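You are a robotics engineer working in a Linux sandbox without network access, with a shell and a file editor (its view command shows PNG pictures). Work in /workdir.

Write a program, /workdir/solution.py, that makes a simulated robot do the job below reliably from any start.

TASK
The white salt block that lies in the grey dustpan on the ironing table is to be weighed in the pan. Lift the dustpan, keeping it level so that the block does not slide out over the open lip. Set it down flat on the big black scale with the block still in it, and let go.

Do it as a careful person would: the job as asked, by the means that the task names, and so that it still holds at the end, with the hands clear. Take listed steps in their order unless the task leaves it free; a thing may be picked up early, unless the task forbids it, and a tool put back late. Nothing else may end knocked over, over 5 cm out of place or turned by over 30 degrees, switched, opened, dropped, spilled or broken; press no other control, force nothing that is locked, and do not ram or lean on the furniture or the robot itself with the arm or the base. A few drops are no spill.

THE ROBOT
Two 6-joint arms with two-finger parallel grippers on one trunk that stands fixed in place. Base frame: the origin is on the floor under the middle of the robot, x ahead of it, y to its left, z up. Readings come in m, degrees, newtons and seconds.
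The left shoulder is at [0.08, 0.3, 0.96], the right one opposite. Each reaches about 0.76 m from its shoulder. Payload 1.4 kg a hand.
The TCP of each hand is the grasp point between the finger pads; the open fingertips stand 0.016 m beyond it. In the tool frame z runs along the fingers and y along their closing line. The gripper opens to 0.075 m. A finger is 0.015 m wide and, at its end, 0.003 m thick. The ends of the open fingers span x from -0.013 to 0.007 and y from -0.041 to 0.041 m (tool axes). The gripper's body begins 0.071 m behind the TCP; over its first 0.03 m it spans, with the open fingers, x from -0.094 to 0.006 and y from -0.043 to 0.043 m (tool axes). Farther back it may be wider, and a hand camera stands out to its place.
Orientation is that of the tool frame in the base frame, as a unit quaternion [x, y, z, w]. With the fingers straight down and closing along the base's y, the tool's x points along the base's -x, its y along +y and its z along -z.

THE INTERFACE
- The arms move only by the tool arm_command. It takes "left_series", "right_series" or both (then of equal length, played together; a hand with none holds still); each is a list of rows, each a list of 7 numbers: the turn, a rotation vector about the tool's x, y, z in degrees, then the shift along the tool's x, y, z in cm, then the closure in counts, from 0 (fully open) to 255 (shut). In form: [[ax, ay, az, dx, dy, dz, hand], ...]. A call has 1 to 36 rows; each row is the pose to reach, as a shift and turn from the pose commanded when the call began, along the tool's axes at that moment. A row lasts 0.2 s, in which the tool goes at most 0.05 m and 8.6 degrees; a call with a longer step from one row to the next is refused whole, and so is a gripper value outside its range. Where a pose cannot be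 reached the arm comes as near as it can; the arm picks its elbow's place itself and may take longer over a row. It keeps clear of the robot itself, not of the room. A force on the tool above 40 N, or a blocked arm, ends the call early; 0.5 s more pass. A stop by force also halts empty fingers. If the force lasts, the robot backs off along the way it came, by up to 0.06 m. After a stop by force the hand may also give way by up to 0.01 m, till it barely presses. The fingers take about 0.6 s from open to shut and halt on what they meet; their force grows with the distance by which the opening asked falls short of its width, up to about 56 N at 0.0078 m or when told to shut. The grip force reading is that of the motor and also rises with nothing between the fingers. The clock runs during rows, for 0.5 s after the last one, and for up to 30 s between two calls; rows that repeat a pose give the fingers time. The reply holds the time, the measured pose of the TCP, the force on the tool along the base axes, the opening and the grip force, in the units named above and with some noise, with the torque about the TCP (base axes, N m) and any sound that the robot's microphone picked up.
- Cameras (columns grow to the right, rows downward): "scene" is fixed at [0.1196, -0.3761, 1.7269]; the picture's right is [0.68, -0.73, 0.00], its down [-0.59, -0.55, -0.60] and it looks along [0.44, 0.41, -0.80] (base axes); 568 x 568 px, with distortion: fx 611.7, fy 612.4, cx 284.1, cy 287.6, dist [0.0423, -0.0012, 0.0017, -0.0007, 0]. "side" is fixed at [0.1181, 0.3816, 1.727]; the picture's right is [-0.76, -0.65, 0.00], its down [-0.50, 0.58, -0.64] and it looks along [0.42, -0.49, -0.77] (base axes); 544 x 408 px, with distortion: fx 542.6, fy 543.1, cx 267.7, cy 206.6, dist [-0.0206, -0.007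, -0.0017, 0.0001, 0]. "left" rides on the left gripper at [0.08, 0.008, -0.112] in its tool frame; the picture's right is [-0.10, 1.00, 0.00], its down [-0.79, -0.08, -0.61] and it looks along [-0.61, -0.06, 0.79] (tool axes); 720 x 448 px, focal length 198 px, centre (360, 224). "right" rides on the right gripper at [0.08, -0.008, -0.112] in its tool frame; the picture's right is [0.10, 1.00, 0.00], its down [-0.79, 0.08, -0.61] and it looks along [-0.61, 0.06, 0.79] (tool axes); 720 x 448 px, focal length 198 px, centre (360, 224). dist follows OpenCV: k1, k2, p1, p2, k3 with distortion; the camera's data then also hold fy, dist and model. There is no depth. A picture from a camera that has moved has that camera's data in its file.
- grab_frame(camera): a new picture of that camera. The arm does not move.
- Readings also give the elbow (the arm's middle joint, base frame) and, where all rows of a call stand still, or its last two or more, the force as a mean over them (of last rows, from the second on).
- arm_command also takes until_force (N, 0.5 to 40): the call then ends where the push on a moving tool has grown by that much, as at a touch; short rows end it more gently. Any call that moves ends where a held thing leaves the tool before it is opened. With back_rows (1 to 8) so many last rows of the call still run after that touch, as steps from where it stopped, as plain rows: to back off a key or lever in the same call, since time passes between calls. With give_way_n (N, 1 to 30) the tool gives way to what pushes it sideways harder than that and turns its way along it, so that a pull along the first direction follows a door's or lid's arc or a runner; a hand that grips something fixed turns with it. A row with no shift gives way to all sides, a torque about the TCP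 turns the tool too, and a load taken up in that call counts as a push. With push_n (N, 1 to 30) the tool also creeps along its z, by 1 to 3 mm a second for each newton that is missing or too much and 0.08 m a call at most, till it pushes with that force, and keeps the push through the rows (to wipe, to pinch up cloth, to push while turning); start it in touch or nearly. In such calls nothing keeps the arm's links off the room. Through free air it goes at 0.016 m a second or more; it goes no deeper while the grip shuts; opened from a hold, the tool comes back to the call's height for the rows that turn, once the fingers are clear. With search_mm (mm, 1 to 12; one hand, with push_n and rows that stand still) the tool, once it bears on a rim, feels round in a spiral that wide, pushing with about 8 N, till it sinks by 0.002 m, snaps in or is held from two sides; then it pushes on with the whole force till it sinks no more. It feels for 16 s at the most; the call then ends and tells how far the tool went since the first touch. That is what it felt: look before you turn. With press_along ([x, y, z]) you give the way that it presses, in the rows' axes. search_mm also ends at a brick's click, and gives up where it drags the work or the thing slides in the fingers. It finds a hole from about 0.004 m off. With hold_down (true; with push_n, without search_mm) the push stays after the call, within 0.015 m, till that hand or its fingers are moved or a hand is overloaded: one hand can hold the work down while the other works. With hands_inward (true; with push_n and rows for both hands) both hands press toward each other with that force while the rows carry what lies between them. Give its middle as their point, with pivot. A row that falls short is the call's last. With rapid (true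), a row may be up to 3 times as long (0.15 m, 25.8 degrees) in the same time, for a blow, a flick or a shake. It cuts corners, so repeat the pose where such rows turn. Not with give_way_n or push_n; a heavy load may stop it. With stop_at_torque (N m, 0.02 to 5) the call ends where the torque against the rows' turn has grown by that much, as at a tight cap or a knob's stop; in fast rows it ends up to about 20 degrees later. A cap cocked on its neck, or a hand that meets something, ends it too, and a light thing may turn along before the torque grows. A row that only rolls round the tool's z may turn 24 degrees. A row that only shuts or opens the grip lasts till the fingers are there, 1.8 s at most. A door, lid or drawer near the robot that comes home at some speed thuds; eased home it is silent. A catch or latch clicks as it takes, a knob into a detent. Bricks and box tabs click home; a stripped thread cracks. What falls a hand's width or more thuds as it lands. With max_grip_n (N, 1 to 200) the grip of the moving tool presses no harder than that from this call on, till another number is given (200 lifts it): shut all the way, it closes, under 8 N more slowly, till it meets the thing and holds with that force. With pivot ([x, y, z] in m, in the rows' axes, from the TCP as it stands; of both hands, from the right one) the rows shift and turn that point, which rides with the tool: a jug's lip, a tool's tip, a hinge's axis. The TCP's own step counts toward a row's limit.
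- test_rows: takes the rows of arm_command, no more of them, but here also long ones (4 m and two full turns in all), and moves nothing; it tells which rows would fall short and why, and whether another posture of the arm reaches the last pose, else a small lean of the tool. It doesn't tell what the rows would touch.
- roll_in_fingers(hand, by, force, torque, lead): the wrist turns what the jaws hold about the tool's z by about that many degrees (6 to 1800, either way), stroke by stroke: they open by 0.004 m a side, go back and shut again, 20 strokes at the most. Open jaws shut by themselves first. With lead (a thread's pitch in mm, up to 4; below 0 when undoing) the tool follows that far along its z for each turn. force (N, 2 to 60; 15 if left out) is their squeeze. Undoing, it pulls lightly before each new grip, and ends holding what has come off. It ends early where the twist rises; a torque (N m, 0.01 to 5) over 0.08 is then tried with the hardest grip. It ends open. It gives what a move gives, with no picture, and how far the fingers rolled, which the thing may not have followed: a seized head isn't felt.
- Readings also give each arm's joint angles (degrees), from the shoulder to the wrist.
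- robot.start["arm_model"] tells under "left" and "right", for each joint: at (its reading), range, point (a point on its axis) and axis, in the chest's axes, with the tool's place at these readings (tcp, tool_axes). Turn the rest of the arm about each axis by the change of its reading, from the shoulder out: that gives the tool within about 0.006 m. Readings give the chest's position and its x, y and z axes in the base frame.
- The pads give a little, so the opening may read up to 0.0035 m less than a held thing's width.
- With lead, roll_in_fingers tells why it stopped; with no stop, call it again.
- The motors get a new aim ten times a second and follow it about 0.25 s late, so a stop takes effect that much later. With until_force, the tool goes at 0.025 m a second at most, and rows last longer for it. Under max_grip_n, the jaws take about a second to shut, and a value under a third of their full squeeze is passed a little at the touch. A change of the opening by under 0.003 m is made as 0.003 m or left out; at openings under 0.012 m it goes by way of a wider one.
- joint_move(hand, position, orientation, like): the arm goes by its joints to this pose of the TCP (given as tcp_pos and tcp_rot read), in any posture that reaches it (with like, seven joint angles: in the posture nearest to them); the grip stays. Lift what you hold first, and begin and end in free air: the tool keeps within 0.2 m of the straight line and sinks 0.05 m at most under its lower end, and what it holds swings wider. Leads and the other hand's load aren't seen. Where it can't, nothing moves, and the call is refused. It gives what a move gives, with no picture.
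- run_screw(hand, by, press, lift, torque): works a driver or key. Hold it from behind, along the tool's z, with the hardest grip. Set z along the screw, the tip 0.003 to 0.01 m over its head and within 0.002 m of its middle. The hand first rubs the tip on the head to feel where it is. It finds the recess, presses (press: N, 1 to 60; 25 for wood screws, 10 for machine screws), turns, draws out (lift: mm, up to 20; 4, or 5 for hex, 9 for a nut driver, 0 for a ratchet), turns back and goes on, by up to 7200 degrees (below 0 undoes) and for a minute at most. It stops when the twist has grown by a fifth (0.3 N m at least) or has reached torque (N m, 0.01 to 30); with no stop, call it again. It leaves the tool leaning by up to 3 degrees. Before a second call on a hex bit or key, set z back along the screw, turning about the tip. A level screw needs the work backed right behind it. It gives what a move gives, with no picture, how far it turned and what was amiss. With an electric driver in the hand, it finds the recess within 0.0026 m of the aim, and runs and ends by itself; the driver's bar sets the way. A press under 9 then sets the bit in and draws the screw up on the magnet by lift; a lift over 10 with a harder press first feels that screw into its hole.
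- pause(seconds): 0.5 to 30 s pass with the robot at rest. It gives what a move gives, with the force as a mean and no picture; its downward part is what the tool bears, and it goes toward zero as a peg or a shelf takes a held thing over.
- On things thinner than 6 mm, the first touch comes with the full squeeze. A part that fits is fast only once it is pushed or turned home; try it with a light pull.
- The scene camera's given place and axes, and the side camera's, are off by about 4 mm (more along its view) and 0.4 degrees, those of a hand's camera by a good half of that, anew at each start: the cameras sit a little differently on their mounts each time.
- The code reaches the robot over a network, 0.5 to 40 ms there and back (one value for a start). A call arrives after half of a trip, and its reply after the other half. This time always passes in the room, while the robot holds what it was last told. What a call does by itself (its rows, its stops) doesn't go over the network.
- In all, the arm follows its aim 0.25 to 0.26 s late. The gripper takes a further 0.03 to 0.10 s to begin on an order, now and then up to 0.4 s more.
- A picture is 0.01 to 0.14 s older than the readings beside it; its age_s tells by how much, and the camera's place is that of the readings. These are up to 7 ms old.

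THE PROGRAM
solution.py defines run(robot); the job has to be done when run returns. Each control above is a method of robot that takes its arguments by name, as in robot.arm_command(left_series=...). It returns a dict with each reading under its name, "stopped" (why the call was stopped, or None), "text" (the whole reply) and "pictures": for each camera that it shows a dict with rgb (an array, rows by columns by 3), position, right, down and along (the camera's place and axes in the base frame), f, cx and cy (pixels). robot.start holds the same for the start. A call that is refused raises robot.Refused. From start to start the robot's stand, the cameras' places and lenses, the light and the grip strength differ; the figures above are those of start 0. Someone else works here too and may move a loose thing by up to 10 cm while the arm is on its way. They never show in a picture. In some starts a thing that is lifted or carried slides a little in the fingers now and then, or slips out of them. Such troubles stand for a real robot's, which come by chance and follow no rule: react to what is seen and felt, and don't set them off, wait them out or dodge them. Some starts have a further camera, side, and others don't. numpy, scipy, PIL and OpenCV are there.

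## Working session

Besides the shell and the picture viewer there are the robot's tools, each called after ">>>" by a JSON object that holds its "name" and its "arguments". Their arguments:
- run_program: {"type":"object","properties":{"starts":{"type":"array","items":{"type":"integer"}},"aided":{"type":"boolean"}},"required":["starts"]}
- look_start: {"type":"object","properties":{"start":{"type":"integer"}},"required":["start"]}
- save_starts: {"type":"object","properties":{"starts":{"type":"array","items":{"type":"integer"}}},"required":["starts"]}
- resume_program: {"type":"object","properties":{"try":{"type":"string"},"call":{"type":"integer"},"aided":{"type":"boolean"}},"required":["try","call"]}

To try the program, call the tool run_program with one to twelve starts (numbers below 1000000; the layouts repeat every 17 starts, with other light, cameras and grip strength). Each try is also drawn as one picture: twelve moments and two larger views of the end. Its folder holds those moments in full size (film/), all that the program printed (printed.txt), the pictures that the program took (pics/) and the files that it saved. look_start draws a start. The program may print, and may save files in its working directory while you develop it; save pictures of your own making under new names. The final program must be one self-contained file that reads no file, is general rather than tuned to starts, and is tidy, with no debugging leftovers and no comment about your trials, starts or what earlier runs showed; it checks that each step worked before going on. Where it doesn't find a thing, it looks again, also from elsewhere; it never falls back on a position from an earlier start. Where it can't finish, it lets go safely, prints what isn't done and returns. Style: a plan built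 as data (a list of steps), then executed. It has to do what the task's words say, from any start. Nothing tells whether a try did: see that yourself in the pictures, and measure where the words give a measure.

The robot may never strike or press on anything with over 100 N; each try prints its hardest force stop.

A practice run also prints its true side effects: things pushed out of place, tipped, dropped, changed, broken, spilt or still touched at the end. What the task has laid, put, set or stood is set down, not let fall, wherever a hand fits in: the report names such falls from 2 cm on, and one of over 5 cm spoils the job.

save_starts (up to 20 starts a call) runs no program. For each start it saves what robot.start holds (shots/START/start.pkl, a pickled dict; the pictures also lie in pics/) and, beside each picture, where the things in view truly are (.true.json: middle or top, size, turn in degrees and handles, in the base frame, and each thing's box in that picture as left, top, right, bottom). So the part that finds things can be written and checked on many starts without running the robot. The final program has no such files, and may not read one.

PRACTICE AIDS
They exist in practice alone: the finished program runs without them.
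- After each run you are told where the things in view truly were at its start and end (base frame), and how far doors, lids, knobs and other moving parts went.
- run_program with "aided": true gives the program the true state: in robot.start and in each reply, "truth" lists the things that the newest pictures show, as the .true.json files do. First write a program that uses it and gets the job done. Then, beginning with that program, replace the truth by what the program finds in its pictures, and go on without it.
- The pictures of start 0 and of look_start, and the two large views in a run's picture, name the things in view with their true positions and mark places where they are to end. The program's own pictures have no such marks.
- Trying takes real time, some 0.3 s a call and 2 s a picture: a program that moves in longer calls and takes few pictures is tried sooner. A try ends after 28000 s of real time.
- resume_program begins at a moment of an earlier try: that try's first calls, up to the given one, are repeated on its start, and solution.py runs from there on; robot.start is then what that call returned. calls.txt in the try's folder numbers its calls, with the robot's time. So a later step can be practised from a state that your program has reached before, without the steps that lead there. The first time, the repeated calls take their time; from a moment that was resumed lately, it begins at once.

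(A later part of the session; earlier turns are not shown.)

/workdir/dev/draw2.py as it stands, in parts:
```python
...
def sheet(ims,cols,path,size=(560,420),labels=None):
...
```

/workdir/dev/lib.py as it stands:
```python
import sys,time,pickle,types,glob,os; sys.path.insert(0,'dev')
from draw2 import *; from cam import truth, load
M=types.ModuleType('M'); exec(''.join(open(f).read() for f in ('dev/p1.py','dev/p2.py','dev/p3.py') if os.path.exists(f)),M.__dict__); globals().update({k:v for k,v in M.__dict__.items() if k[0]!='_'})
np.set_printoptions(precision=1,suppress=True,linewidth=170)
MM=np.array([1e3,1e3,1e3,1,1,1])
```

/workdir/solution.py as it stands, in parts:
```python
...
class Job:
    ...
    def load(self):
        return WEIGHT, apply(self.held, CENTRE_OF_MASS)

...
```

>>> {"name": "run_program", "arguments": {"starts": [1001,2003,30011,40009,50021,600011,700001,800029,900007,123457,234569,345679]}}

```text
start 1001: the program ran to its end; ended at 75 s after 88 calls; force stops 0; side effects: none; picture: runs/021_start1001/film.png
truly, at the start (base frame, m): dustpan middle [0.472, -0.17, 0.918], turned 0.0 degrees; bathroom scale pan top [0.502, 0.17, 0.91], turned 90.0 degrees; salt block middle [0.51, -0.17, 0.912], turned 90.0 degrees; clothes peg jaw middle [0.495, 0.455, 0.889], turned to -0.0 degrees (shut 0.0, open 17.0); bathroom scale middle [0.52, 0.17, 0.898], turned 90.0 degrees; clothes peg middle [0.514, 0.449, 0.889], turned -92.0 degrees; clothes peg jaw middle [0.522, 0.452, 0.889], turned to -0.0 degrees (shut 0.0, open 17.0); clothes peg middle [0.543, 0.442, 0.889], turned -91.0 degrees; clothes peg jaw middle [0.551, 0.445, 0.889], turned to -0.0 degrees (shut 0.0, open 17.0); clothes peg middle [0.57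, 0.439, 0.889], turned -87.0 degrees; clothes peg jaw middle [0.495, 0.539, 0.889], turned to -0.0 degrees (shut 0.0, open 17.0); clothes peg jaw middle [0.578, 0.443, 0.889], turned to -0.0 degrees (shut 0.0, open 17.0); peg box middle [0.558, 0.48, 0.9], turned -90.0 degrees; clothes peg middle [0.514, 0.533, 0.889], turned -93.0 degrees; clothes peg jaw middle [0.523, 0.536, 0.889], turned to -0.0 degrees (shut 0.0, open 17.0); clothes peg middle [0.598, 0.447, 0.889], turned -90.0 degrees
truly, at the end (base frame, m): dustpan middle [0.441, 0.173, 0.942], turned 0.0 degrees; bathroom scale pan top [0.502, 0.17, 0.91], turned 90.0 degrees; clothes peg jaw middle [0.495, 0.455, 0.889], turned to -0.0 degrees (shut 0.0, open 17.0); clothes peg jaw middle [0.495, 0.539, 0.889], turned to -0.0 degrees (shut 0.0, open 17.0); clothes peg middle [0.514, 0.449, 0.889], turned -92.0 degrees; clothes peg jaw middle [0.522, 0.452, 0.889], turned to -0.0 degrees (shut 0.0, open 17.0); clothes peg middle [0.514, 0.533, 0.889], turned -93.0 degrees; clothes peg jaw middle [0.523, 0.536, 0.889], turned to -0.0 degrees (shut 0.0, open 17.0); clothes peg middle [0.543, 0.442, 0.889], turned -91.0 degrees; clothes peg jaw middle [0.551, 0.445, 0.889], turned to -0.0 degrees (shut 0.0, open 17.0); clothes peg middle [0.542, 0.53, 0.889], turned -92.0 degrees; peg box middle [0.558, 0.48, 0.9], turned -90.0 degrees; clothes peg jaw middle [0.551, 0.533, 0.889], turned to -0.0 degrees (shut 0.0, open 17.0); clothes peg middle [0.57, 0.439, 0.889], turned -87.0 degrees; salt block middle [0.479, 0.173, 0.936], turned 90.0 degrees; clothes peg jaw middle [0.578, 0.443, 0.889], turned to -0.0 degrees (shut 0.0, open 17.0)
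truly, parts that move: clothes peg jaw turns from 0 (shut) to 17 (open) degrees: -0 at the start, -0 to -0 on the way, -0 at the end; clothes peg jaw turns from 0 (shut) to 17 (open) degrees: -0 at the start, -0 to -0 on the way, -0 at the end; clothes peg jaw turns from 0 (shut) to 17 (open) degrees: -0 at the start, -0 to -0 on the way, -0 at the end; clothes peg jaw turns from 0 (shut) to 17 (open) degrees: -0 at the start, -0 to -0 on the way, -0 at the end; clothes peg jaw turns from 0 (shut) to 17 (open) degrees: -0 at the start, -0 to -0 on the way, -0 at the end; clothes peg jaw turns from 0 (shut) to 17 (open) degrees: -0 at the start, -0 to -0 on the way, -0 at the end; clothes peg jaw turns from 0 (shut) to 17 (open) degrees: -0 at the start, -0 to -0 on the way, -0 at the end; clothes peg jaw turns from 0 (shut) to 17 (open) degrees: -0 at the start, -0 to -0 on the way, -0 at the end
Done: the pan lies flat on the scale with the block in it, and the hands are clear.

start 2003: the program ran to its end; ended at 82 s after 88 calls; force stops 0; side effects: none; picture: runs/021_start2003/film.png
truly, at the start (base frame, m): dustpan middle [0.472, -0.17, 0.918], turned 0.0 degrees; bathroom scale pan top [0.502, 0.17, 0.91], turned 90.0 degrees; salt block middle [0.51, -0.17, 0.912], turned 90.0 degrees; bathroom scale middle [0.52, 0.17, 0.898], turned 90.0 degrees; clothes peg middle [0.514, 0.449, 0.889], turned -92.0 degrees; clothes peg jaw middle [0.522, 0.452, 0.889], turned to -0.0 degrees (shut 0.0, open 17.0); clothes peg middle [0.543, 0.442, 0.889], turned -91.0 degrees; clothes peg jaw middle [0.551, 0.445, 0.889], turned to -0.0 degrees (shut 0.0, open 17.0); clothes peg middle [0.57, 0.439, 0.889], turned -87.0 degrees; clothes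 peg jaw middle [0.578, 0.443, 0.889], turned to -0.0 degrees (shut 0.0, open 17.0); peg box middle [0.558, 0.48, 0.9], turned -90.0 degrees; clothes peg middle [0.598, 0.447, 0.889], turned -90.0 degrees; clothes peg jaw middle [0.606, 0.451, 0.889], turned to -0.0 degrees (shut 0.0, open 17.0); clothes peg middle [0.57, 0.529, 0.889], turned -87.0 degrees; clothes peg jaw middle [0.579, 0.533, 0.889], turned to -0.0 degrees (shut 0.0, open 17.0); clothes peg middle [0.597, 0.535, 0.889], turned -93.0 degrees
truly, at the end (base frame, m): dustpan middle [0.441, 0.17, 0.942], turned 0.0 degrees; bathroom scale pan top [0.502, 0.17, 0.91], turned 90.0 degrees; clothes peg middle [0.514, 0.449, 0.889], turned -92.0 degrees; clothes peg jaw middle [0.522, 0.452, 0.889], turned to -0.0 degrees (shut 0.0, open 17.0); clothes peg middle [0.514, 0.533, 0.889], turned -93.0 degrees; clothes peg jaw middle [0.523, 0.536, 0.889], turned to -0.0 degrees (shut 0.0, open 17.0); clothes peg middle [0.543, 0.442, 0.889], turned -91.0 degrees; clothes peg jaw middle [0.551, 0.445, 0.889], turned to -0.0 degrees (shut 0.0, open 17.0); clothes peg middle [0.542, 0.53, 0.889], turned -92.0 degrees; peg box middle [0.558, 0.48, 0.9], turned -90.0 degrees; clothes peg jaw middle [0.551, 0.533, 0.889], turned to -0.0 degrees (shut 0.0, open 17.0); clothes peg middle [0.57, 0.439, 0.889], turned -87.0 degrees; salt block middle [0.478, 0.17, 0.936], turned 90.0 degrees; clothes peg jaw middle [0.578, 0.443, 0.889], turned to -0.0 degrees (shut 0.0, open 17.0); clothes peg middle [0.57, 0.529, 0.889], turned -87.0 degrees; clothes peg jaw middle [0.579, 0.533, 0.889], turned to -0.0 degrees (shut 0.0, open 17.0)
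truly, parts that move: clothes peg jaw turns from 0 (shut) to 17 (open) degrees: -0 at the start, -0 to -0 on the way, -0 at the end; clothes peg jaw turns from 0 (shut) to 17 (open) degrees: -0 at the start, -0 to -0 on the way, -0 at the end; clothes peg jaw turns from 0 (shut) to 17 (open) degrees: -0 at the start, -0 to -0 on the way, -0 at the end; clothes peg jaw turns from 0 (shut) to 17 (open) degrees: -0 at the start, -0 to -0 on the way, -0 at the end; clothes peg jaw turns from 0 (shut) to 17 (open) degrees: -0 at the start, -0 to -0 on the way, -0 at the end; clothes peg jaw turns from 0 (shut) to 17 (open) degrees: -0 at the start, -0 to -0 on the way, -0 at the end; clothes peg jaw turns from 0 (shut) to 17 (open) degrees: -0 at the start, -0 to -0 on the way, -0 at the end
Done: the pan lies flat on the scale with the block in it, and the hands are clear.

start 30011: the program ran to its end; ended at 78 s after 89 calls; force stops 0; side effects: none; picture: runs/021_start30011/film.png
truly, at the start (base frame, m): dustpan middle [0.522, -0.17, 0.918], turned 0.0 degrees; bathroom scale pan top [0.552, 0.17, 0.91], turned 90.0 degrees; clothes peg middle [0.536, 0.451, 0.889], turned -89.0 degrees; clothes peg jaw middle [0.545, 0.455, 0.889], turned to -0.0 degrees (shut 0.0, open 17.0); salt block middle [0.56, -0.17, 0.912], turned 90.0 degrees; bathroom scale middle [0.57, 0.17, 0.898], turned 90.0 degrees; clothes peg middle [0.564, 0.449, 0.889], turned -92.0 degrees; clothes peg jaw middle [0.572, 0.452, 0.889], turned to -0.0 degrees (shut 0.0, open 17.0); clothes peg middle [0.593, 0.442, 0.889], turned -91.0 degrees; clothes peg jaw middle [0.601, 0.445, 0.889], turned to -0.0 degrees (shut 0.0, open 17.0); clothes peg jaw middle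 [0.545, 0.539, 0.889], turned to -0.0 degrees (shut 0.0, open 17.0); clothes peg middle [0.62, 0.439, 0.889], turned -87.0 degrees; clothes peg middle [0.564, 0.533, 0.889], turned -93.0 degrees; peg box middle [0.608, 0.48, 0.9], turned -90.0 degrees; clothes peg jaw middle [0.628, 0.443, 0.889], turned to -0.0 degrees (shut 0.0, open 17.0); clothes peg jaw middle [0.573, 0.536, 0.889], turned to -0.0 degrees (shut 0.0, open 17.0)
truly, at the end (base frame, m): dustpan middle [0.497, 0.168, 0.942], turned 5.0 degrees; clothes peg middle [0.536, 0.451, 0.889], turned -89.0 degrees; clothes peg jaw middle [0.545, 0.455, 0.889], turned to -0.0 degrees (shut 0.0, open 17.0); clothes peg jaw middle [0.545, 0.539, 0.889], turned to -0.0 degrees (shut 0.0, open 17.0); clothes peg middle [0.564, 0.449, 0.889], turned -92.0 degrees; powder scale tare button middle [0.502, 0.675, 0.899], slid to -0.0 (shut 0.0, open 0.002); clothes peg jaw middle [0.572, 0.452, 0.889], turned to -0.0 degrees (shut 0.0, open 17.0); clothes peg middle [0.564, 0.533, 0.889], turned -93.0 degrees; clothes peg jaw middle [0.573, 0.536, 0.889], turned to -0.0 degrees (shut 0.0, open 17.0); clothes peg middle [0.593, 0.442, 0.889], turned -91.0 degrees; clothes peg middle [0.592, 0.53, 0.889], turned -92.0 degrees; clothes peg jaw middle [0.601, 0.445, 0.889], turned to -0.0 degrees (shut 0.0, open 17.0); clothes peg jaw middle [0.601, 0.533, 0.889], turned to -0.0 degrees (shut 0.0, open 17.0); peg box middle [0.608, 0.48, 0.9], turned -90.0 degrees
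truly, parts that move: clothes peg jaw turns from 0 (shut) to 17 (open) degrees: -0 at the start, -0 to -0 on the way, -0 at the end; clothes peg jaw turns from 0 (shut) to 17 (open) degrees: -0 at the start, -0 to -0 on the way, -0 at the end; clothes peg jaw turns from 0 (shut) to 17 (open) degrees: -0 at the start, -0 to -0 on the way, -0 at the end; clothes peg jaw turns from 0 (shut) to 17 (open) degrees: -0 at the start, -0 to -0 on the way, -0 at the end; clothes peg jaw turns from 0 (shut) to 17 (open) degrees: -0 at the start, -0 to -0 on the way, -0 at the end; clothes peg jaw turns from 0 (shut) to 17 (open) degrees: -0 at the start, -0 to -0 on the way, -0 at the end; powder scale tare button slides from 0 (shut) to 2 (open) mm: -0 at the start, -0 to -0 on the way, -0 at the end; clothes peg jaw turns from 0 (shut) to 17 (open) degrees: -0 at the start, -0 to -0 on the way, -0 at the end
Done: the pan lies flat on the scale with the block in it, and the hands are clear.

start 40009: the program ran to its end; ended at 77 s after 88 calls; force stops 0; side effects: none; picture: runs/021_start40009/film.png
truly, at the start (base frame, m): dustpan middle [0.472, -0.17, 0.918], turned 0.0 degrees; bathroom scale pan top [0.502, 0.17, 0.91], turned 90.0 degrees; salt block middle [0.51, -0.17, 0.912], turned 90.0 degrees; clothes peg jaw middle [0.495, 0.455, 0.889], turned to -0.0 degrees (shut 0.0, open 17.0); bathroom scale middle [0.52, 0.17, 0.898], turned 90.0 degrees; clothes peg middle [0.514, 0.449, 0.889], turned -92.0 degrees; clothes peg jaw middle [0.522, 0.452, 0.889], turned to -0.0 degrees (shut 0.0, open 17.0); clothes peg middle [0.543, 0.442, 0.889], turned -91.0 degrees; clothes peg jaw middle [0.551, 0.445, 0.889], turned to -0.0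 degrees (shut 0.0, open 17.0); clothes peg middle [0.57, 0.439, 0.889], turned -87.0 degrees; clothes peg jaw middle [0.578, 0.443, 0.889], turned to -0.0 degrees (shut 0.0, open 17.0); peg box middle [0.558, 0.48, 0.9], turned -90.0 degrees; clothes peg middle [0.598, 0.447, 0.889], turned -90.0 degrees; clothes peg jaw middle [0.606, 0.451, 0.889], turned to -0.0 degrees (shut 0.0, open 17.0); clothes peg middle [0.57, 0.529, 0.889], turned -87.0 degrees; clothes peg jaw middle [0.579, 0.533, 0.889], turned to -0.0 degrees (shut 0.0, open 17.0)
truly, at the end (base frame, m): dustpan middle [0.44, 0.166, 0.942], turned 0.0 degrees; bathroom scale pan top [0.502, 0.17, 0.91], turned 90.0 degrees; clothes peg jaw middle [0.495, 0.455, 0.889], turned to -0.0 degrees (shut 0.0, open 17.0); clothes peg jaw middle [0.495, 0.539, 0.889], turned to -0.0 degrees (shut 0.0, open 17.0); clothes peg middle [0.514, 0.449, 0.889], turned -92.0 degrees; clothes peg jaw middle [0.522, 0.452, 0.889], turned to -0.0 degrees (shut 0.0, open 17.0); clothes peg middle [0.514, 0.533, 0.889], turned -93.0 degrees; powder scale tare button middle [0.452, 0.675, 0.899], slid to -0.0 (shut 0.0, open 0.002); clothes peg jaw middle [0.523, 0.536, 0.889], turned to -0.0 degrees (shut 0.0, open 17.0); clothes peg middle [0.543, 0.442, 0.889], turned -91.0 degrees; clothes peg middle [0.542, 0.53, 0.889], turned -92.0 degrees; clothes peg jaw middle [0.551, 0.445, 0.889], turned to -0.0 degrees (shut 0.0, open 17.0); clothes peg jaw middle [0.551, 0.533, 0.889], turned to -0.0 degrees (shut 0.0, open 17.0); peg box middle [0.558, 0.48, 0.9], turned -90.0 degrees; clothes peg middle [0.57, 0.439, 0.889], turned -87.0 degrees; clothes peg middle [0.57, 0.529, 0.889], turned -87.0 degrees
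truly, parts that move: clothes peg jaw turns from 0 (shut) to 17 (open) degrees: -0 at the start, -0 to -0 on the way, -0 at the end; clothes peg jaw turns from 0 (shut) to 17 (open) degrees: -0 at the start, -0 to -0 on the way, -0 at the end; clothes peg jaw turns from 0 (shut) to 17 (open) degrees: -0 at the start, -0 to -0 on the way, -0 at the end; clothes peg jaw turns from 0 (shut) to 17 (open) degrees: -0 at the start, -0 to -0 on the way, -0 at the end; clothes peg jaw turns from 0 (shut) to 17 (open) degrees: -0 at the start, -0 to -0 on the way, -0 at the end; clothes peg jaw turns from 0 (shut) to 17 (open) degrees: -0 at the start, -0 to -0 on the way, -0 at the end; powder scale tare button slides from 0 (shut) to 2 (open) mm: -0 at the start, -0 to -0 on the way, -0 at the end; clothes peg jaw turns from 0 (shut) to 17 (open) degrees: -0 at the start, -0 to -0 on the way, -0 at the end
Done: the pan lies flat on the scale with the block in it, and the hands are clear.

start 50021: the program ran to its end; ended at 76 s after 92 calls; force stops 0; side effects: none; picture: runs/021_start50021/film.png
truly, at the start (base frame, m): dustpan middle [0.472, -0.22, 0.918], turned 0.0 degrees; bathroom scale pan top [0.502, 0.12, 0.91], turned 90.0 degrees; clothes peg middle [0.486, 0.401, 0.889], turned -89.0 degrees; clothes peg jaw middle [0.495, 0.405, 0.889], turned to -0.0 degrees (shut 0.0, open 17.0); salt block middle [0.51, -0.22, 0.912], turned 90.0 degrees; clothes peg middle [0.514, 0.399, 0.889], turned -92.0 degrees; clothes peg jaw middle [0.522, 0.402, 0.889], turned to -0.0 degrees (shut 0.0, open 17.0); clothes peg middle [0.543, 0.392, 0.889], turned -91.0 degrees; clothes peg jaw middle [0.551, 0.395, 0.889], turned to -0.0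 degrees (shut 0.0, open 17.0); clothes peg jaw middle [0.495, 0.489, 0.889], turned to -0.0 degrees (shut 0.0, open 17.0); clothes peg middle [0.514, 0.483, 0.889], turned -93.0 degrees; clothes peg middle [0.57, 0.389, 0.889], turned -87.0 degrees; peg box middle [0.558, 0.43, 0.9], turned -90.0 degrees; bathroom scale middle [0.52, 0.12, 0.898], turned 90.0 degrees; clothes peg jaw middle [0.523, 0.486, 0.889], turned to -0.0 degrees (shut 0.0, open 17.0); clothes peg jaw middle [0.578, 0.393, 0.889], turned to -0.0 degrees (shut 0.0, open 17.0)
truly, at the end (base frame, m): dustpan middle [0.442, 0.126, 0.942], turned 0.0 degrees; bathroom scale pan top [0.502, 0.12, 0.91], turned 90.0 degrees; clothes peg middle [0.486, 0.401, 0.889], turned -89.0 degrees; clothes peg jaw middle [0.495, 0.405, 0.889], turned to -0.0 degrees (shut 0.0, open 17.0); clothes peg jaw middle [0.495, 0.489, 0.889], turned to -0.0 degrees (shut 0.0, open 17.0); powder scale tare button middle [0.452, 0.625, 0.899], slid to -0.0 (shut 0.0, open 0.002); clothes peg middle [0.514, 0.399, 0.889], turned -92.0 degrees; clothes peg middle [0.514, 0.483, 0.889], turned -93.0 degrees; clothes peg jaw middle [0.522, 0.402, 0.889], turned to -0.0 degrees (shut 0.0, open 17.0); clothes peg jaw middle [0.523, 0.486, 0.889], turned to -0.0 degrees (shut 0.0, open 17.0); clothes peg middle [0.542, 0.48, 0.889], turned -92.0 degrees; clothes peg middle [0.543, 0.392, 0.889], turned -91.0 degrees; clothes peg jaw middle [0.551, 0.483, 0.889], turned to -0.0 degrees (shut 0.0, open 17.0); clothes peg jaw middle [0.551, 0.395, 0.889], turned to -0.0 degrees (shut 0.0, open 17.0); peg box middle [0.558, 0.43, 0.9], turned -90.0 degrees; clothes peg middle [0.57, 0.479, 0.889], turned -87.0 degrees
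truly, parts that move: clothes peg jaw turns from 0 (shut) to 17 (open) degrees: -0 at the start, -0 to -0 on the way, -0 at the end; clothes peg jaw turns from 0 (shut) to 17 (open) degrees: -0 at the start, -0 to -0 on the way, -0 at the end; clothes peg jaw turns from 0 (shut) to 17 (open) degrees: -0 at the start, -0 to -0 on the way, -0 at the end; clothes peg jaw turns from 0 (shut) to 17 (open) degrees: -0 at the start, -0 to -0 on the way, -0 at the end; clothes peg jaw turns from 0 (shut) to 17 (open) degrees: -0 at the start, -0 to -0 on the way, -0 at the end; clothes peg jaw turns from 0 (shut) to 17 (open) degrees: -0 at the start, -0 to -0 on the way, -0 at the end; powder scale tare button slides from 0 (shut) to 2 (open) mm: -0 at the start, -0 to -0 on the way, -0 at the end; clothes peg jaw turns from 0 (shut) to 17 (open) degrees: -0 at the start, -0 to -0 on the way, -0 at the end
Done: the pan lies flat on the scale with the block in it, and the hands are clear.

start 600011: the program ran to its end; ended at 112 s after 126 calls; force stops 0; side effects: none; picture: runs/021_start600011/film.png
truly, at the start (base frame, m): dustpan middle [0.472, -0.17, 0.918], turned 0.0 degrees; bathroom scale pan top [0.502, 0.17, 0.91], turned 90.0 degrees; clothes peg middle [0.486, 0.451, 0.889], turned -89.0 degrees; salt block middle [0.51, -0.17, 0.912], turned 90.0 degrees; clothes peg jaw middle [0.495, 0.455, 0.889], turned to -0.0 degrees (shut 0.0, open 17.0); bathroom scale middle [0.52, 0.17, 0.898], turned 90.0 degrees; clothes peg middle [0.514, 0.449, 0.889], turned -92.0 degrees; clothes peg jaw middle [0.522, 0.452, 0.889], turned to -0.0 degrees (shut 0.0, open 17.0); clothes peg middle [0.543, 0.442, 0.889], turned -91.0 degrees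; clothes peg jaw middle [0.551, 0.445, 0.889], turned to -0.0 degrees (shut 0.0, open 17.0); clothes peg middle [0.57, 0.439, 0.889], turned -87.0 degrees; clothes peg jaw middle [0.578, 0.443, 0.889], turned to -0.0 degrees (shut 0.0, open 17.0); peg box middle [0.558, 0.48, 0.9], turned -90.0 degrees; clothes peg middle [0.598, 0.447, 0.889], turned -90.0 degrees; clothes peg jaw middle [0.606, 0.451, 0.889], turned to -0.0 degrees (shut 0.0, open 17.0); clothes peg middle [0.57, 0.529, 0.889], turned -87.0 degrees
truly, at the end (base frame, m): dustpan middle [0.44, 0.176, 0.942], turned 1.0 degrees; bathroom scale pan top [0.502, 0.17, 0.91], turned 90.0 degrees; clothes peg middle [0.486, 0.451, 0.889], turned -89.0 degrees; clothes peg jaw middle [0.495, 0.455, 0.889], turned to -0.0 degrees (shut 0.0, open 17.0); clothes peg middle [0.514, 0.449, 0.889], turned -92.0 degrees; clothes peg jaw middle [0.522, 0.452, 0.889], turned to -0.0 degrees (shut 0.0, open 17.0); clothes peg middle [0.543, 0.442, 0.889], turned -91.0 degrees; clothes peg jaw middle [0.551, 0.445, 0.889], turned to -0.0 degrees (shut 0.0, open 17.0); peg box middle [0.558, 0.48, 0.9], turned -90.0 degrees; clothes peg middle [0.57, 0.439, 0.889], turned -87.0 degrees; clothes peg middle [0.57, 0.529, 0.889], turned -87.0 degrees; salt block middle [0.481, 0.176, 0.936], turned 91.0 degrees; clothes peg jaw middle [0.578, 0.443, 0.889], turned to -0.0 degrees (shut 0.0, open 17.0); clothes peg jaw middle [0.579, 0.533, 0.889], turned to -0.0 degrees (shut 0.0, open 17.0); clothes peg middle [0.598, 0.447, 0.889], turned -90.0 degrees
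truly, parts that move: clothes peg jaw turns from 0 (shut) to 17 (open) degrees: -0 at the start, -0 to -0 on the way, -0 at the end; clothes peg jaw turns from 0 (shut) to 17 (open) degrees: -0 at the start, -0 to -0 on the way, -0 at the end; clothes peg jaw turns from 0 (shut) to 17 (open) degrees: -0 at the start, -0 to -0 on the way, -0 at the end; clothes peg jaw turns from 0 (shut) to 17 (open) degrees: -0 at the start, -0 to -0 on the way, -0 at the end; clothes peg jaw turns from 0 (shut) to 17 (open) degrees: -0 at the start, -0 to -0 on the way, -0 at the end; clothes peg jaw turns from 0 (shut) to 17 (open) degrees: -0 at the start, -0 to -0 on the way, -0 at the end; clothes peg jaw turns from 0 (shut) to 17 (open) degrees: -0 at the start, -0 to -0 on the way, -0 at the end; iron heat dial turns from 0 (shut) to 270 (open) degrees: 0 at the start, 0 to 0 on the way, 0 at the end
Could not carry the pan over the scale: stopped (right hand): the held thing left the tool; the commanded pose is now the measured one.
Done: the pan lies flat on the scale with the block in it, and the hands are clear.

start 700001: the program ran to its end; ended at 80 s after 94 calls; force stops 0; side effects: none; picture: runs/021_start700001/film.png
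truly, at the start (base frame, m): dustpan middle [0.522, -0.17, 0.918], turned 0.0 degrees; bathroom scale pan top [0.552, 0.17, 0.91], turned 90.0 degrees; clothes peg jaw middle [0.545, 0.455, 0.889], turned to -0.0 degrees (shut 0.0, open 17.0); salt block middle [0.56, -0.17, 0.912], turned 90.0 degrees; bathroom scale middle [0.57, 0.17, 0.898], turned 90.0 degrees; clothes peg middle [0.564, 0.449, 0.889], turned -92.0 degrees; clothes peg jaw middle [0.572, 0.452, 0.889], turned to -0.0 degrees (shut 0.0, open 17.0); clothes peg middle [0.593, 0.442, 0.889], turned -91.0 degrees; clothes peg jaw middle [0.601, 0.445, 0.889], turned to -0.0 degrees (shut 0.0, open 17.0); clothes peg middle [0.62, 0.439, 0.889], turned -87.0 degrees; peg box middle [0.608, 0.48, 0.9], turned -90.0 degrees; clothes peg jaw middle [0.628, 0.443, 0.889], turned to -0.0 degrees (shut 0.0, open 17.0); clothes peg middle [0.648, 0.447, 0.889], turned -90.0 degrees; clothes peg middle [0.647, 0.535, 0.889], turned -93.0 degrees; powder scale tare button middle [0.502, 0.675, 0.899], slid to -0.0 (shut 0.0, open 0.002); clothes peg jaw middle [0.656, 0.538, 0.889], turned to -0.0 degrees (shut 0.0, open 17.0)
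truly, at the end (base frame, m): dustpan middle [0.49, 0.164, 0.942], turned 6.0 degrees; bathroom scale pan top [0.552, 0.17, 0.91], turned 90.0 degrees; clothes peg jaw middle [0.545, 0.455, 0.889], turned to -0.0 degrees (shut 0.0, open 17.0); clothes peg middle [0.564, 0.449, 0.889], turned -92.0 degrees; powder scale tare button middle [0.502, 0.675, 0.899], slid to -0.0 (shut 0.0, open 0.002); clothes peg jaw middle [0.572, 0.452, 0.889], turned to -0.0 degrees (shut 0.0, open 17.0); clothes peg middle [0.593, 0.442, 0.889], turned -91.0 degrees; clothes peg jaw middle [0.601, 0.445, 0.889], turned to -0.0 degrees (shut 0.0, open 17.0)
truly, parts that move: clothes peg jaw turns from 0 (shut) to 17 (open) degrees: -0 at the start, -0 to -0 on the way, -0 at the end; clothes peg jaw turns from 0 (shut) to 17 (open) degrees: -0 at the start, -0 to -0 on the way, -0 at the end; clothes peg jaw turns from 0 (shut) to 17 (open) degrees: -0 at the start, -0 to -0 on the way, -0 at the end; clothes peg jaw turns from 0 (shut) to 17 (open) degrees: -0 at the start, -0 to -0 on the way, -0 at the end; powder scale tare button slides from 0 (shut) to 2 (open) mm: -0 at the start, -0 to -0 on the way, -0 at the end; clothes peg jaw turns from 0 (shut) to 17 (open) degrees: -0 at the start, -0 to -0 on the way, -0 at the end; clothes peg jaw turns from 0 (shut) to 17 (open) degrees: -0 at the start, -0 to -0 on the way, -0 at the end; iron heat dial turns from 0 (shut) to 270 (open) degrees: 0 at the start, 0 to 0 on the way, 0 at the end
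Done: the pan lies flat on the scale with the block in it, and the hands are clear.

start 800029: the program ran to its end; ended at 76 s after 89 calls; force stops 0; side effects: none; picture: runs/021_start800029/film.png
truly, at the start (base frame, m): dustpan middle [0.522, -0.17, 0.918], turned 0.0 degrees; bathroom scale pan top [0.552, 0.17, 0.91], turned 90.0 degrees; clothes peg middle [0.536, 0.451, 0.889], turned -89.0 degrees; clothes peg jaw middle [0.545, 0.455, 0.889], turned to -0.0 degrees (shut 0.0, open 17.0); salt block middle [0.56, -0.17, 0.912], turned 90.0 degrees; bathroom scale middle [0.57, 0.17, 0.898], turned 90.0 degrees; clothes peg middle [0.564, 0.449, 0.889], turned -92.0 degrees; clothes peg jaw middle [0.572, 0.452, 0.889], turned to -0.0 degrees (shut 0.0, open 17.0); clothes peg middle [0.593, 0.442, 0.889], turned -91.0 degrees; clothes peg jaw middle [0.601, 0.445, 0.889], turned to -0.0 degrees (shut 0.0, open 17.0); clothes peg middle [0.537, 0.535, 0.889], turned -88.0 degrees; clothes peg jaw middle [0.545, 0.539, 0.889], turned to -0.0 degrees (shut 0.0, open 17.0); clothes peg middle [0.62, 0.439, 0.889], turned -87.0 degrees; clothes peg middle [0.564, 0.533, 0.889], turned -93.0 degrees; peg box middle [0.608, 0.48, 0.9], turned -90.0 degrees; clothes peg jaw middle [0.628, 0.443, 0.889], turned to -0.0 degrees (shut 0.0, open 17.0)
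truly, at the end (base frame, m): dustpan middle [0.495, 0.167, 0.942], turned 5.0 degrees; clothes peg middle [0.536, 0.451, 0.889], turned -89.0 degrees; clothes peg jaw middle [0.545, 0.455, 0.889], turned to -0.0 degrees (shut 0.0, open 17.0); clothes peg middle [0.537, 0.535, 0.889], turned -88.0 degrees; clothes peg jaw middle [0.545, 0.539, 0.889], turned to -0.0 degrees (shut 0.0, open 17.0); clothes peg middle [0.564, 0.449, 0.889], turned -92.0 degrees; powder scale tare button middle [0.502, 0.675, 0.899], slid to -0.0 (shut 0.0, open 0.002); clothes peg jaw middle [0.572, 0.452, 0.889], turned to -0.0 degrees (shut 0.0, open 17.0); clothes peg middle [0.564, 0.533, 0.889], turned -93.0 degrees; clothes peg jaw middle [0.573, 0.536, 0.889], turned to -0.0 degrees (shut 0.0, open 17.0); clothes peg middle [0.593, 0.442, 0.889], turned -91.0 degrees; clothes peg middle [0.592, 0.53, 0.889], turned -92.0 degrees; clothes peg jaw middle [0.601, 0.445, 0.889], turned to -0.0 degrees (shut 0.0, open 17.0)
truly, parts that move: clothes peg jaw turns from 0 (shut) to 17 (open) degrees: -0 at the start, -0 to -0 on the way, -0 at the end; clothes peg jaw turns from 0 (shut) to 17 (open) degrees: -0 at the start, -0 to -0 on the way, -0 at the end; clothes peg jaw turns from 0 (shut) to 17 (open) degrees: -0 at the start, -0 to -0 on the way, -0 at the end; clothes peg jaw turns from 0 (shut) to 17 (open) degrees: -0 at the start, -0 to -0 on the way, -0 at the end; clothes peg jaw turns from 0 (shut) to 17 (open) degrees: -0 at the start, -0 to -0 on the way, -0 at the end; clothes peg jaw turns from 0 (shut) to 17 (open) degrees: -0 at the start, -0 to -0 on the way, -0 at the end; powder scale tare button slides from 0 (shut) to 2 (open) mm: -0 at the start, -0 to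 -0 on the way, -0 at the end; iron heat dial turns from 0 (shut) to 270 (open) degrees: 0 at the start, 0 to 0 on the way, 0 at the end
Done: the pan lies flat on the scale with the block in it, and the hands are clear.

start 900007: the program ran to its end; ended at 83 s after 95 calls; force stops 0; side effects: none; picture: runs/021_start900007/film.png
truly, at the start (base frame, m): dustpan middle [0.472, -0.22, 0.918], turned 0.0 degrees; bathroom scale pan top [0.502, 0.12, 0.91], turned 90.0 degrees; clothes peg middle [0.486, 0.401, 0.889], turned -89.0 degrees; clothes peg jaw middle [0.495, 0.405, 0.889], turned to -0.0 degrees (shut 0.0, open 17.0); salt block middle [0.51, -0.22, 0.912], turned 90.0 degrees; clothes peg middle [0.514, 0.399, 0.889], turned -92.0 degrees; clothes peg jaw middle [0.522, 0.402, 0.889], turned to -0.0 degrees (shut 0.0, open 17.0); clothes peg middle [0.543, 0.392, 0.889], turned -91.0 degrees; clothes peg jaw middle [0.551, 0.395, 0.889], turned to -0.0 degrees (shut 0.0, open 17.0); clothes peg jaw middle [0.495, 0.489, 0.889], turned to -0.0 degrees (shut 0.0, open 17.0); clothes peg middle [0.57, 0.389, 0.889], turned -87.0 degrees; clothes peg middle [0.514, 0.483, 0.889], turned -93.0 degrees; bathroom scale middle [0.52, 0.12, 0.898], turned 90.0 degrees; peg box middle [0.558, 0.43, 0.9], turned -90.0 degrees; clothes peg jaw middle [0.523, 0.486, 0.889], turned to -0.0 degrees (shut 0.0, open 17.0); clothes peg jaw middle [0.578, 0.393, 0.889], turned to -0.0 degrees (shut 0.0, open 17.0)
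truly, at the end (base frame, m): dustpan middle [0.435, 0.123, 0.942], turned 1.0 degrees; bathroom scale pan top [0.502, 0.12, 0.91], turned 90.0 degrees; clothes peg middle [0.486, 0.401, 0.889], turned -89.0 degrees; clothes peg jaw middle [0.495, 0.405, 0.889], turned to -0.0 degrees (shut 0.0, open 17.0); clothes peg jaw middle [0.495, 0.489, 0.889], turned to -0.0 degrees (shut 0.0, open 17.0); powder scale tare button middle [0.452, 0.625, 0.899], slid to -0.0 (shut 0.0, open 0.002); clothes peg middle [0.514, 0.399, 0.889], turned -92.0 degrees; clothes peg middle [0.514, 0.483, 0.889], turned -93.0 degrees; clothes peg jaw middle [0.522, 0.402, 0.889], turned to -0.0 degrees (shut 0.0, open 17.0); clothes peg jaw middle [0.523, 0.486, 0.889], turned to -0.0 degrees (shut 0.0, open 17.0); clothes peg middle [0.542, 0.48, 0.889], turned -92.0 degrees; clothes peg middle [0.543, 0.392, 0.889], turned -91.0 degrees; clothes peg jaw middle [0.551, 0.483, 0.889], turned to -0.0 degrees (shut 0.0, open 17.0); clothes peg jaw middle [0.551, 0.395, 0.889], turned to -0.0 degrees (shut 0.0, open 17.0); peg box middle [0.558, 0.43, 0.9], turned -90.0 degrees; clothes peg middle [0.57, 0.479, 0.889], turned -87.0 degrees
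truly, parts that move: clothes peg jaw turns from 0 (shut) to 17 (open) degrees: -0 at the start, -0 to -0 on the way, -0 at the end; clothes peg jaw turns from 0 (shut) to 17 (open) degrees: -0 at the start, -0 to -0 on the way, -0 at the end; clothes peg jaw turns from 0 (shut) to 17 (open) degrees: -0 at the start, -0 to -0 on the way, -0 at the end; clothes peg jaw turns from 0 (shut) to 17 (open) degrees: -0 at the start, -0 to -0 on the way, -0 at the end; clothes peg jaw turns from 0 (shut) to 17 (open) degrees: -0 at the start, -0 to -0 on the way, -0 at the end; clothes peg jaw turns from 0 (shut) to 17 (open) degrees: -0 at the start, -0 to -0 on the way, -0 at the end; powder scale tare button slides from 0 (shut) to 2 (open) mm: -0 at the start, -0 to -0 on the way, -0 at the end; clothes peg jaw turns from 0 (shut) to 17 (open) degrees: -0 at the start, -0 to -0 on the way, -0 at the end
Done: the pan lies flat on the scale with the block in it, and the hands are clear.

start 123457: the program ran to its end; ended at 80 s after 89 calls; force stops 0; side effects: none; picture: runs/021_start123457/film.png
truly, at the start (base frame, m): dustpan middle [0.522, -0.17, 0.918], turned 0.0 degrees; bathroom scale pan top [0.552, 0.17, 0.91], turned 90.0 degrees; clothes peg middle [0.536, 0.451, 0.889], turned -89.0 degrees; clothes peg jaw middle [0.545, 0.455, 0.889], turned to -0.0 degrees (shut 0.0, open 17.0); salt block middle [0.56, -0.17, 0.912], turned 90.0 degrees; bathroom scale middle [0.57, 0.17, 0.898], turned 90.0 degrees; clothes peg middle [0.564, 0.449, 0.889], turned -92.0 degrees; clothes peg jaw middle [0.572, 0.452, 0.889], turned to -0.0 degrees (shut 0.0, open 17.0); clothes peg middle [0.593, 0.442, 0.889], turned -91.0 degrees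; clothes peg jaw middle [0.601, 0.445, 0.889], turned to -0.0 degrees (shut 0.0, open 17.0); clothes peg middle [0.537, 0.535, 0.889], turned -88.0 degrees; clothes peg jaw middle [0.545, 0.539, 0.889], turned to -0.0 degrees (shut 0.0, open 17.0); clothes peg middle [0.62, 0.439, 0.889], turned -87.0 degrees; clothes peg middle [0.564, 0.533, 0.889], turned -93.0 degrees; peg box middle [0.608, 0.48, 0.9], turned -90.0 degrees; clothes peg jaw middle [0.628, 0.443, 0.889], turned to -0.0 degrees (shut 0.0, open 17.0)
truly, at the end (base frame, m): dustpan middle [0.492, 0.162, 0.942], turned 5.0 degrees; bathroom scale pan top [0.552, 0.17, 0.91], turned 90.0 degrees; clothes peg middle [0.536, 0.451, 0.889], turned -89.0 degrees; clothes peg jaw middle [0.545, 0.455, 0.889], turned to -0.0 degrees (shut 0.0, open 17.0); clothes peg middle [0.537, 0.535, 0.889], turned -88.0 degrees; clothes peg jaw middle [0.545, 0.539, 0.889], turned to -0.0 degrees (shut 0.0, open 17.0); clothes peg middle [0.564, 0.449, 0.889], turned -92.0 degrees; powder scale tare button middle [0.502, 0.675, 0.899], slid to -0.0 (shut 0.0, open 0.002); clothes peg jaw middle [0.572, 0.452, 0.889], turned to -0.0 degrees (shut 0.0, open 17.0); clothes peg middle [0.564, 0.533, 0.889], turned -93.0 degrees; clothes peg jaw middle [0.573, 0.536, 0.889], turned to -0.0 degrees (shut 0.0, open 17.0); clothes peg middle [0.593, 0.442, 0.889], turned -91.0 degrees; clothes peg middle [0.592, 0.53, 0.889], turned -92.0 degrees; clothes peg jaw middle [0.601, 0.445, 0.889], turned to -0.0 degrees (shut 0.0, open 17.0); peg box middle [0.608, 0.48, 0.9], turned -90.0 degrees; clothes peg jaw middle [0.601, 0.533, 0.889], turned to -0.0 degrees (shut 0.0, open 17.0)
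truly, parts that move: clothes peg jaw turns from 0 (shut) to 17 (open) degrees: -0 at the start, -0 to -0 on the way, -0 at the end; clothes peg jaw turns from 0 (shut) to 17 (open) degrees: -0 at the start, -0 to -0 on the way, -0 at the end; clothes peg jaw turns from 0 (shut) to 17 (open) degrees: -0 at the start, -0 to -0 on the way, -0 at the end; clothes peg jaw turns from 0 (shut) to 17 (open) degrees: -0 at the start, -0 to -0 on the way, -0 at the end; clothes peg jaw turns from 0 (shut) to 17 (open) degrees: -0 at the start, -0 to -0 on the way, -0 at the end; powder scale tare button slides from 0 (shut) to 2 (open) mm: -0 at the start, -0 to -0 on the way, -0 at the end; clothes peg jaw turns from 0 (shut) to 17 (open) degrees: -0 at the start, -0 to -0 on the way, -0 at the end; clothes peg jaw turns from 0 (shut) to 17 (open) degrees: -0 at the start, -0 to -0 on the way, -0 at the end
Done: the pan lies flat on the scale with the block in it, and the hands are clear.

start 234569: the program ran to its end; ended at 79 s after 87 calls; force stops 0; side effects: none; picture: runs/021_start234569/film.png
truly, at the start (base frame, m): dustpan middle [0.522, -0.17, 0.918], turned 0.0 degrees; bathroom scale pan top [0.552, 0.17, 0.91], turned 90.0 degrees; clothes peg jaw middle [0.545, 0.455, 0.889], turned to -0.0 degrees (shut 0.0, open 17.0); salt block middle [0.56, -0.17, 0.912], turned 90.0 degrees; bathroom scale middle [0.57, 0.17, 0.898], turned 90.0 degrees; clothes peg middle [0.564, 0.449, 0.889], turned -92.0 degrees; clothes peg jaw middle [0.572, 0.452, 0.889], turned to -0.0 degrees (shut 0.0, open 17.0); clothes peg middle [0.593, 0.442, 0.889], turned -91.0 degrees; clothes peg jaw middle [0.601, 0.445, 0.889], turned to -0.0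 degrees (shut 0.0, open 17.0); clothes peg middle [0.62, 0.439, 0.889], turned -87.0 degrees; clothes peg middle [0.564, 0.533, 0.889], turned -93.0 degrees; peg box middle [0.608, 0.48, 0.9], turned -90.0 degrees; clothes peg jaw middle [0.628, 0.443, 0.889], turned to -0.0 degrees (shut 0.0, open 17.0); clothes peg jaw middle [0.573, 0.536, 0.889], turned to -0.0 degrees (shut 0.0, open 17.0); clothes peg middle [0.592, 0.53, 0.889], turned -92.0 degrees; clothes peg middle [0.648, 0.447, 0.889], turned -90.0 degrees
truly, at the end (base frame, m): dustpan middle [0.492, 0.165, 0.942], turned 2.0 degrees; bathroom scale pan top [0.552, 0.17, 0.91], turned 90.0 degrees; clothes peg jaw middle [0.545, 0.455, 0.889], turned to -0.0 degrees (shut 0.0, open 17.0); clothes peg jaw middle [0.545, 0.539, 0.889], turned to -0.0 degrees (shut 0.0, open 17.0); clothes peg middle [0.564, 0.449, 0.889], turned -92.0 degrees; powder scale tare button middle [0.502, 0.675, 0.899], slid to -0.0 (shut 0.0, open 0.002); clothes peg jaw middle [0.572, 0.452, 0.889], turned to -0.0 degrees (shut 0.0, open 17.0); clothes peg middle [0.564, 0.533, 0.889], turned -93.0 degrees; clothes peg jaw middle [0.573, 0.536, 0.889], turned to -0.0 degrees (shut 0.0, open 17.0); clothes peg middle [0.593, 0.442, 0.889], turned -91.0 degrees; clothes peg middle [0.592, 0.53, 0.889], turned -92.0 degrees; clothes peg jaw middle [0.601, 0.445, 0.889], turned to -0.0 degrees (shut 0.0, open 17.0); clothes peg jaw middle [0.601, 0.533, 0.889], turned to -0.0 degrees (shut 0.0, open 17.0); peg box middle [0.608, 0.48, 0.9], turned -90.0 degrees
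truly, parts that move: clothes peg jaw turns from 0 (shut) to 17 (open) degrees: -0 at the start, -0 to -0 on the way, -0 at the end; clothes peg jaw turns from 0 (shut) to 17 (open) degrees: -0 at the start, -0 to -0 on the way, -0 at the end; clothes peg jaw turns from 0 (shut) to 17 (open) degrees: -0 at the start, -0 to -0 on the way, -0 at the end; clothes peg jaw turns from 0 (shut) to 17 (open) degrees: -0 at the start, -0 to -0 on the way, -0 at the end; clothes peg jaw turns from 0 (shut) to 17 (open) degrees: -0 at the start, -0 to -0 on the way, -0 at the end; clothes peg jaw turns from 0 (shut) to 17 (open) degrees: -0 at the start, -0 to -0 on the way, -0 at the end; powder scale tare button slides from 0 (shut) to 2 (open) mm: -0 at the start, -0 to -0 on the way, -0 at the end; clothes peg jaw turns from 0 (shut) to 17 (open) degrees: -0 at the start, -0 to -0 on the way, -0 at the end
Done: the pan lies flat on the scale with the block in it, and the hands are clear.

start 345679: the program ran to its end; ended at 80 s after 89 calls; force stops 0; side effects: none; picture: runs/021_start345679/film.png
truly, at the start (base frame, m): dustpan middle [0.472, -0.22, 0.918], turned 0.0 degrees; bathroom scale pan top [0.502, 0.12, 0.91], turned 90.0 degrees; clothes peg middle [0.486, 0.401, 0.889], turned -89.0 degrees; clothes peg jaw middle [0.495, 0.405, 0.889], turned to -0.0 degrees (shut 0.0, open 17.0); salt block middle [0.51, -0.22, 0.912], turned 90.0 degrees; clothes peg middle [0.514, 0.399, 0.889], turned -92.0 degrees; clothes peg jaw middle [0.522, 0.402, 0.889], turned to -0.0 degrees (shut 0.0, open 17.0); clothes peg middle [0.543, 0.392, 0.889], turned -91.0 degrees; clothes peg middle [0.487, 0.485, 0.889], turned -88.0 degrees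; clothes peg jaw middle [0.551, 0.395, 0.889], turned to -0.0 degrees (shut 0.0, open 17.0); clothes peg jaw middle [0.495, 0.489, 0.889], turned to -0.0 degrees (shut 0.0, open 17.0); clothes peg middle [0.57, 0.389, 0.889], turned -87.0 degrees; bathroom scale middle [0.52, 0.12, 0.898], turned 90.0 degrees; clothes peg middle [0.514, 0.483, 0.889], turned -93.0 degrees; peg box middle [0.558, 0.43, 0.9], turned -90.0 degrees; clothes peg jaw middle [0.523, 0.486, 0.889], turned to -0.0 degrees (shut 0.0, open 17.0)
truly, at the end (base frame, m): dustpan middle [0.442, 0.126, 0.942], turned 0.0 degrees; bathroom scale pan top [0.502, 0.12, 0.91], turned 90.0 degrees; clothes peg middle [0.486, 0.401, 0.889], turned -89.0 degrees; clothes peg middle [0.487, 0.485, 0.889], turned -88.0 degrees; clothes peg jaw middle [0.495, 0.405, 0.889], turned to -0.0 degrees (shut 0.0, open 17.0); clothes peg jaw middle [0.495, 0.489, 0.889], turned to -0.0 degrees (shut 0.0, open 17.0); powder scale tare button middle [0.452, 0.625, 0.899], slid to -0.0 (shut 0.0, open 0.002); clothes peg middle [0.514, 0.399, 0.889], turned -92.0 degrees; clothes peg middle [0.514, 0.483, 0.889], turned -93.0 degrees; clothes peg jaw middle [0.523, 0.486, 0.889], turned to -0.0 degrees (shut 0.0, open 17.0); clothes peg jaw middle [0.522, 0.402, 0.889], turned to -0.0 degrees (shut 0.0, open 17.0); clothes peg middle [0.542, 0.48, 0.889], turned -92.0 degrees; clothes peg middle [0.543, 0.392, 0.889], turned -91.0 degrees; clothes peg jaw middle [0.551, 0.483, 0.889], turned to -0.0 degrees (shut 0.0, open 17.0); clothes peg jaw middle [0.551, 0.395, 0.889], turned to -0.0 degrees (shut 0.0, open 17.0); peg box middle [0.558, 0.43, 0.9], turned -90.0 degrees
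truly, parts that move: clothes peg jaw turns from 0 (shut) to 17 (open) degrees: -0 at the start, -0 to -0 on the way, -0 at the end; clothes peg jaw turns from 0 (shut) to 17 (open) degrees: -0 at the start, -0 to -0 on the way, -0 at the end; clothes peg jaw turns from 0 (shut) to 17 (open) degrees: -0 at the start, -0 to -0 on the way, -0 at the end; clothes peg jaw turns from 0 (shut) to 17 (open) degrees: -0 at the start, -0 to -0 on the way, -0 at the end; clothes peg jaw turns from 0 (shut) to 17 (open) degrees: -0 at the start, -0 to -0 on the way, -0 at the end; clothes peg jaw turns from 0 (shut) to 17 (open) degrees: -0 at the start, -0 to -0 on the way, -0 at the end; powder scale tare button slides from 0 (shut) to 2 (open) mm: -0 at the start, -0 to -0 on the way, -0 at the end; clothes peg jaw turns from 0 (shut) to 17 (open) degrees: -0 at the start, -0 to -0 on the way, -0 at the end
Done: the pan lies flat on the scale with the block in it, and the hands are clear.
```

```bash
cd /workdir; cat > dev/t42.py <<'EOF'
from lib import *
ims=[];lab=[]
for d in sorted(glob.glob('runs/021_start*')):
    pic=load(sorted(glob.glob(d+'/pics/*_scene.png'))[-1]); im=pic['rgb'][...,::-1]
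    ims.append(im[20:330,20:380]); lab.append(d[14:]+(' +side' if glob.glob(d+'/pics/*_side.png') else ''))
sheet(ims,4,'dev/o.png',size=(360,310),labels=lab)
EOF
python dev/t42.py; md5sum solution.py
```

```text
add16b51185658e03ce1a1d2580ffd99  solution.py
```

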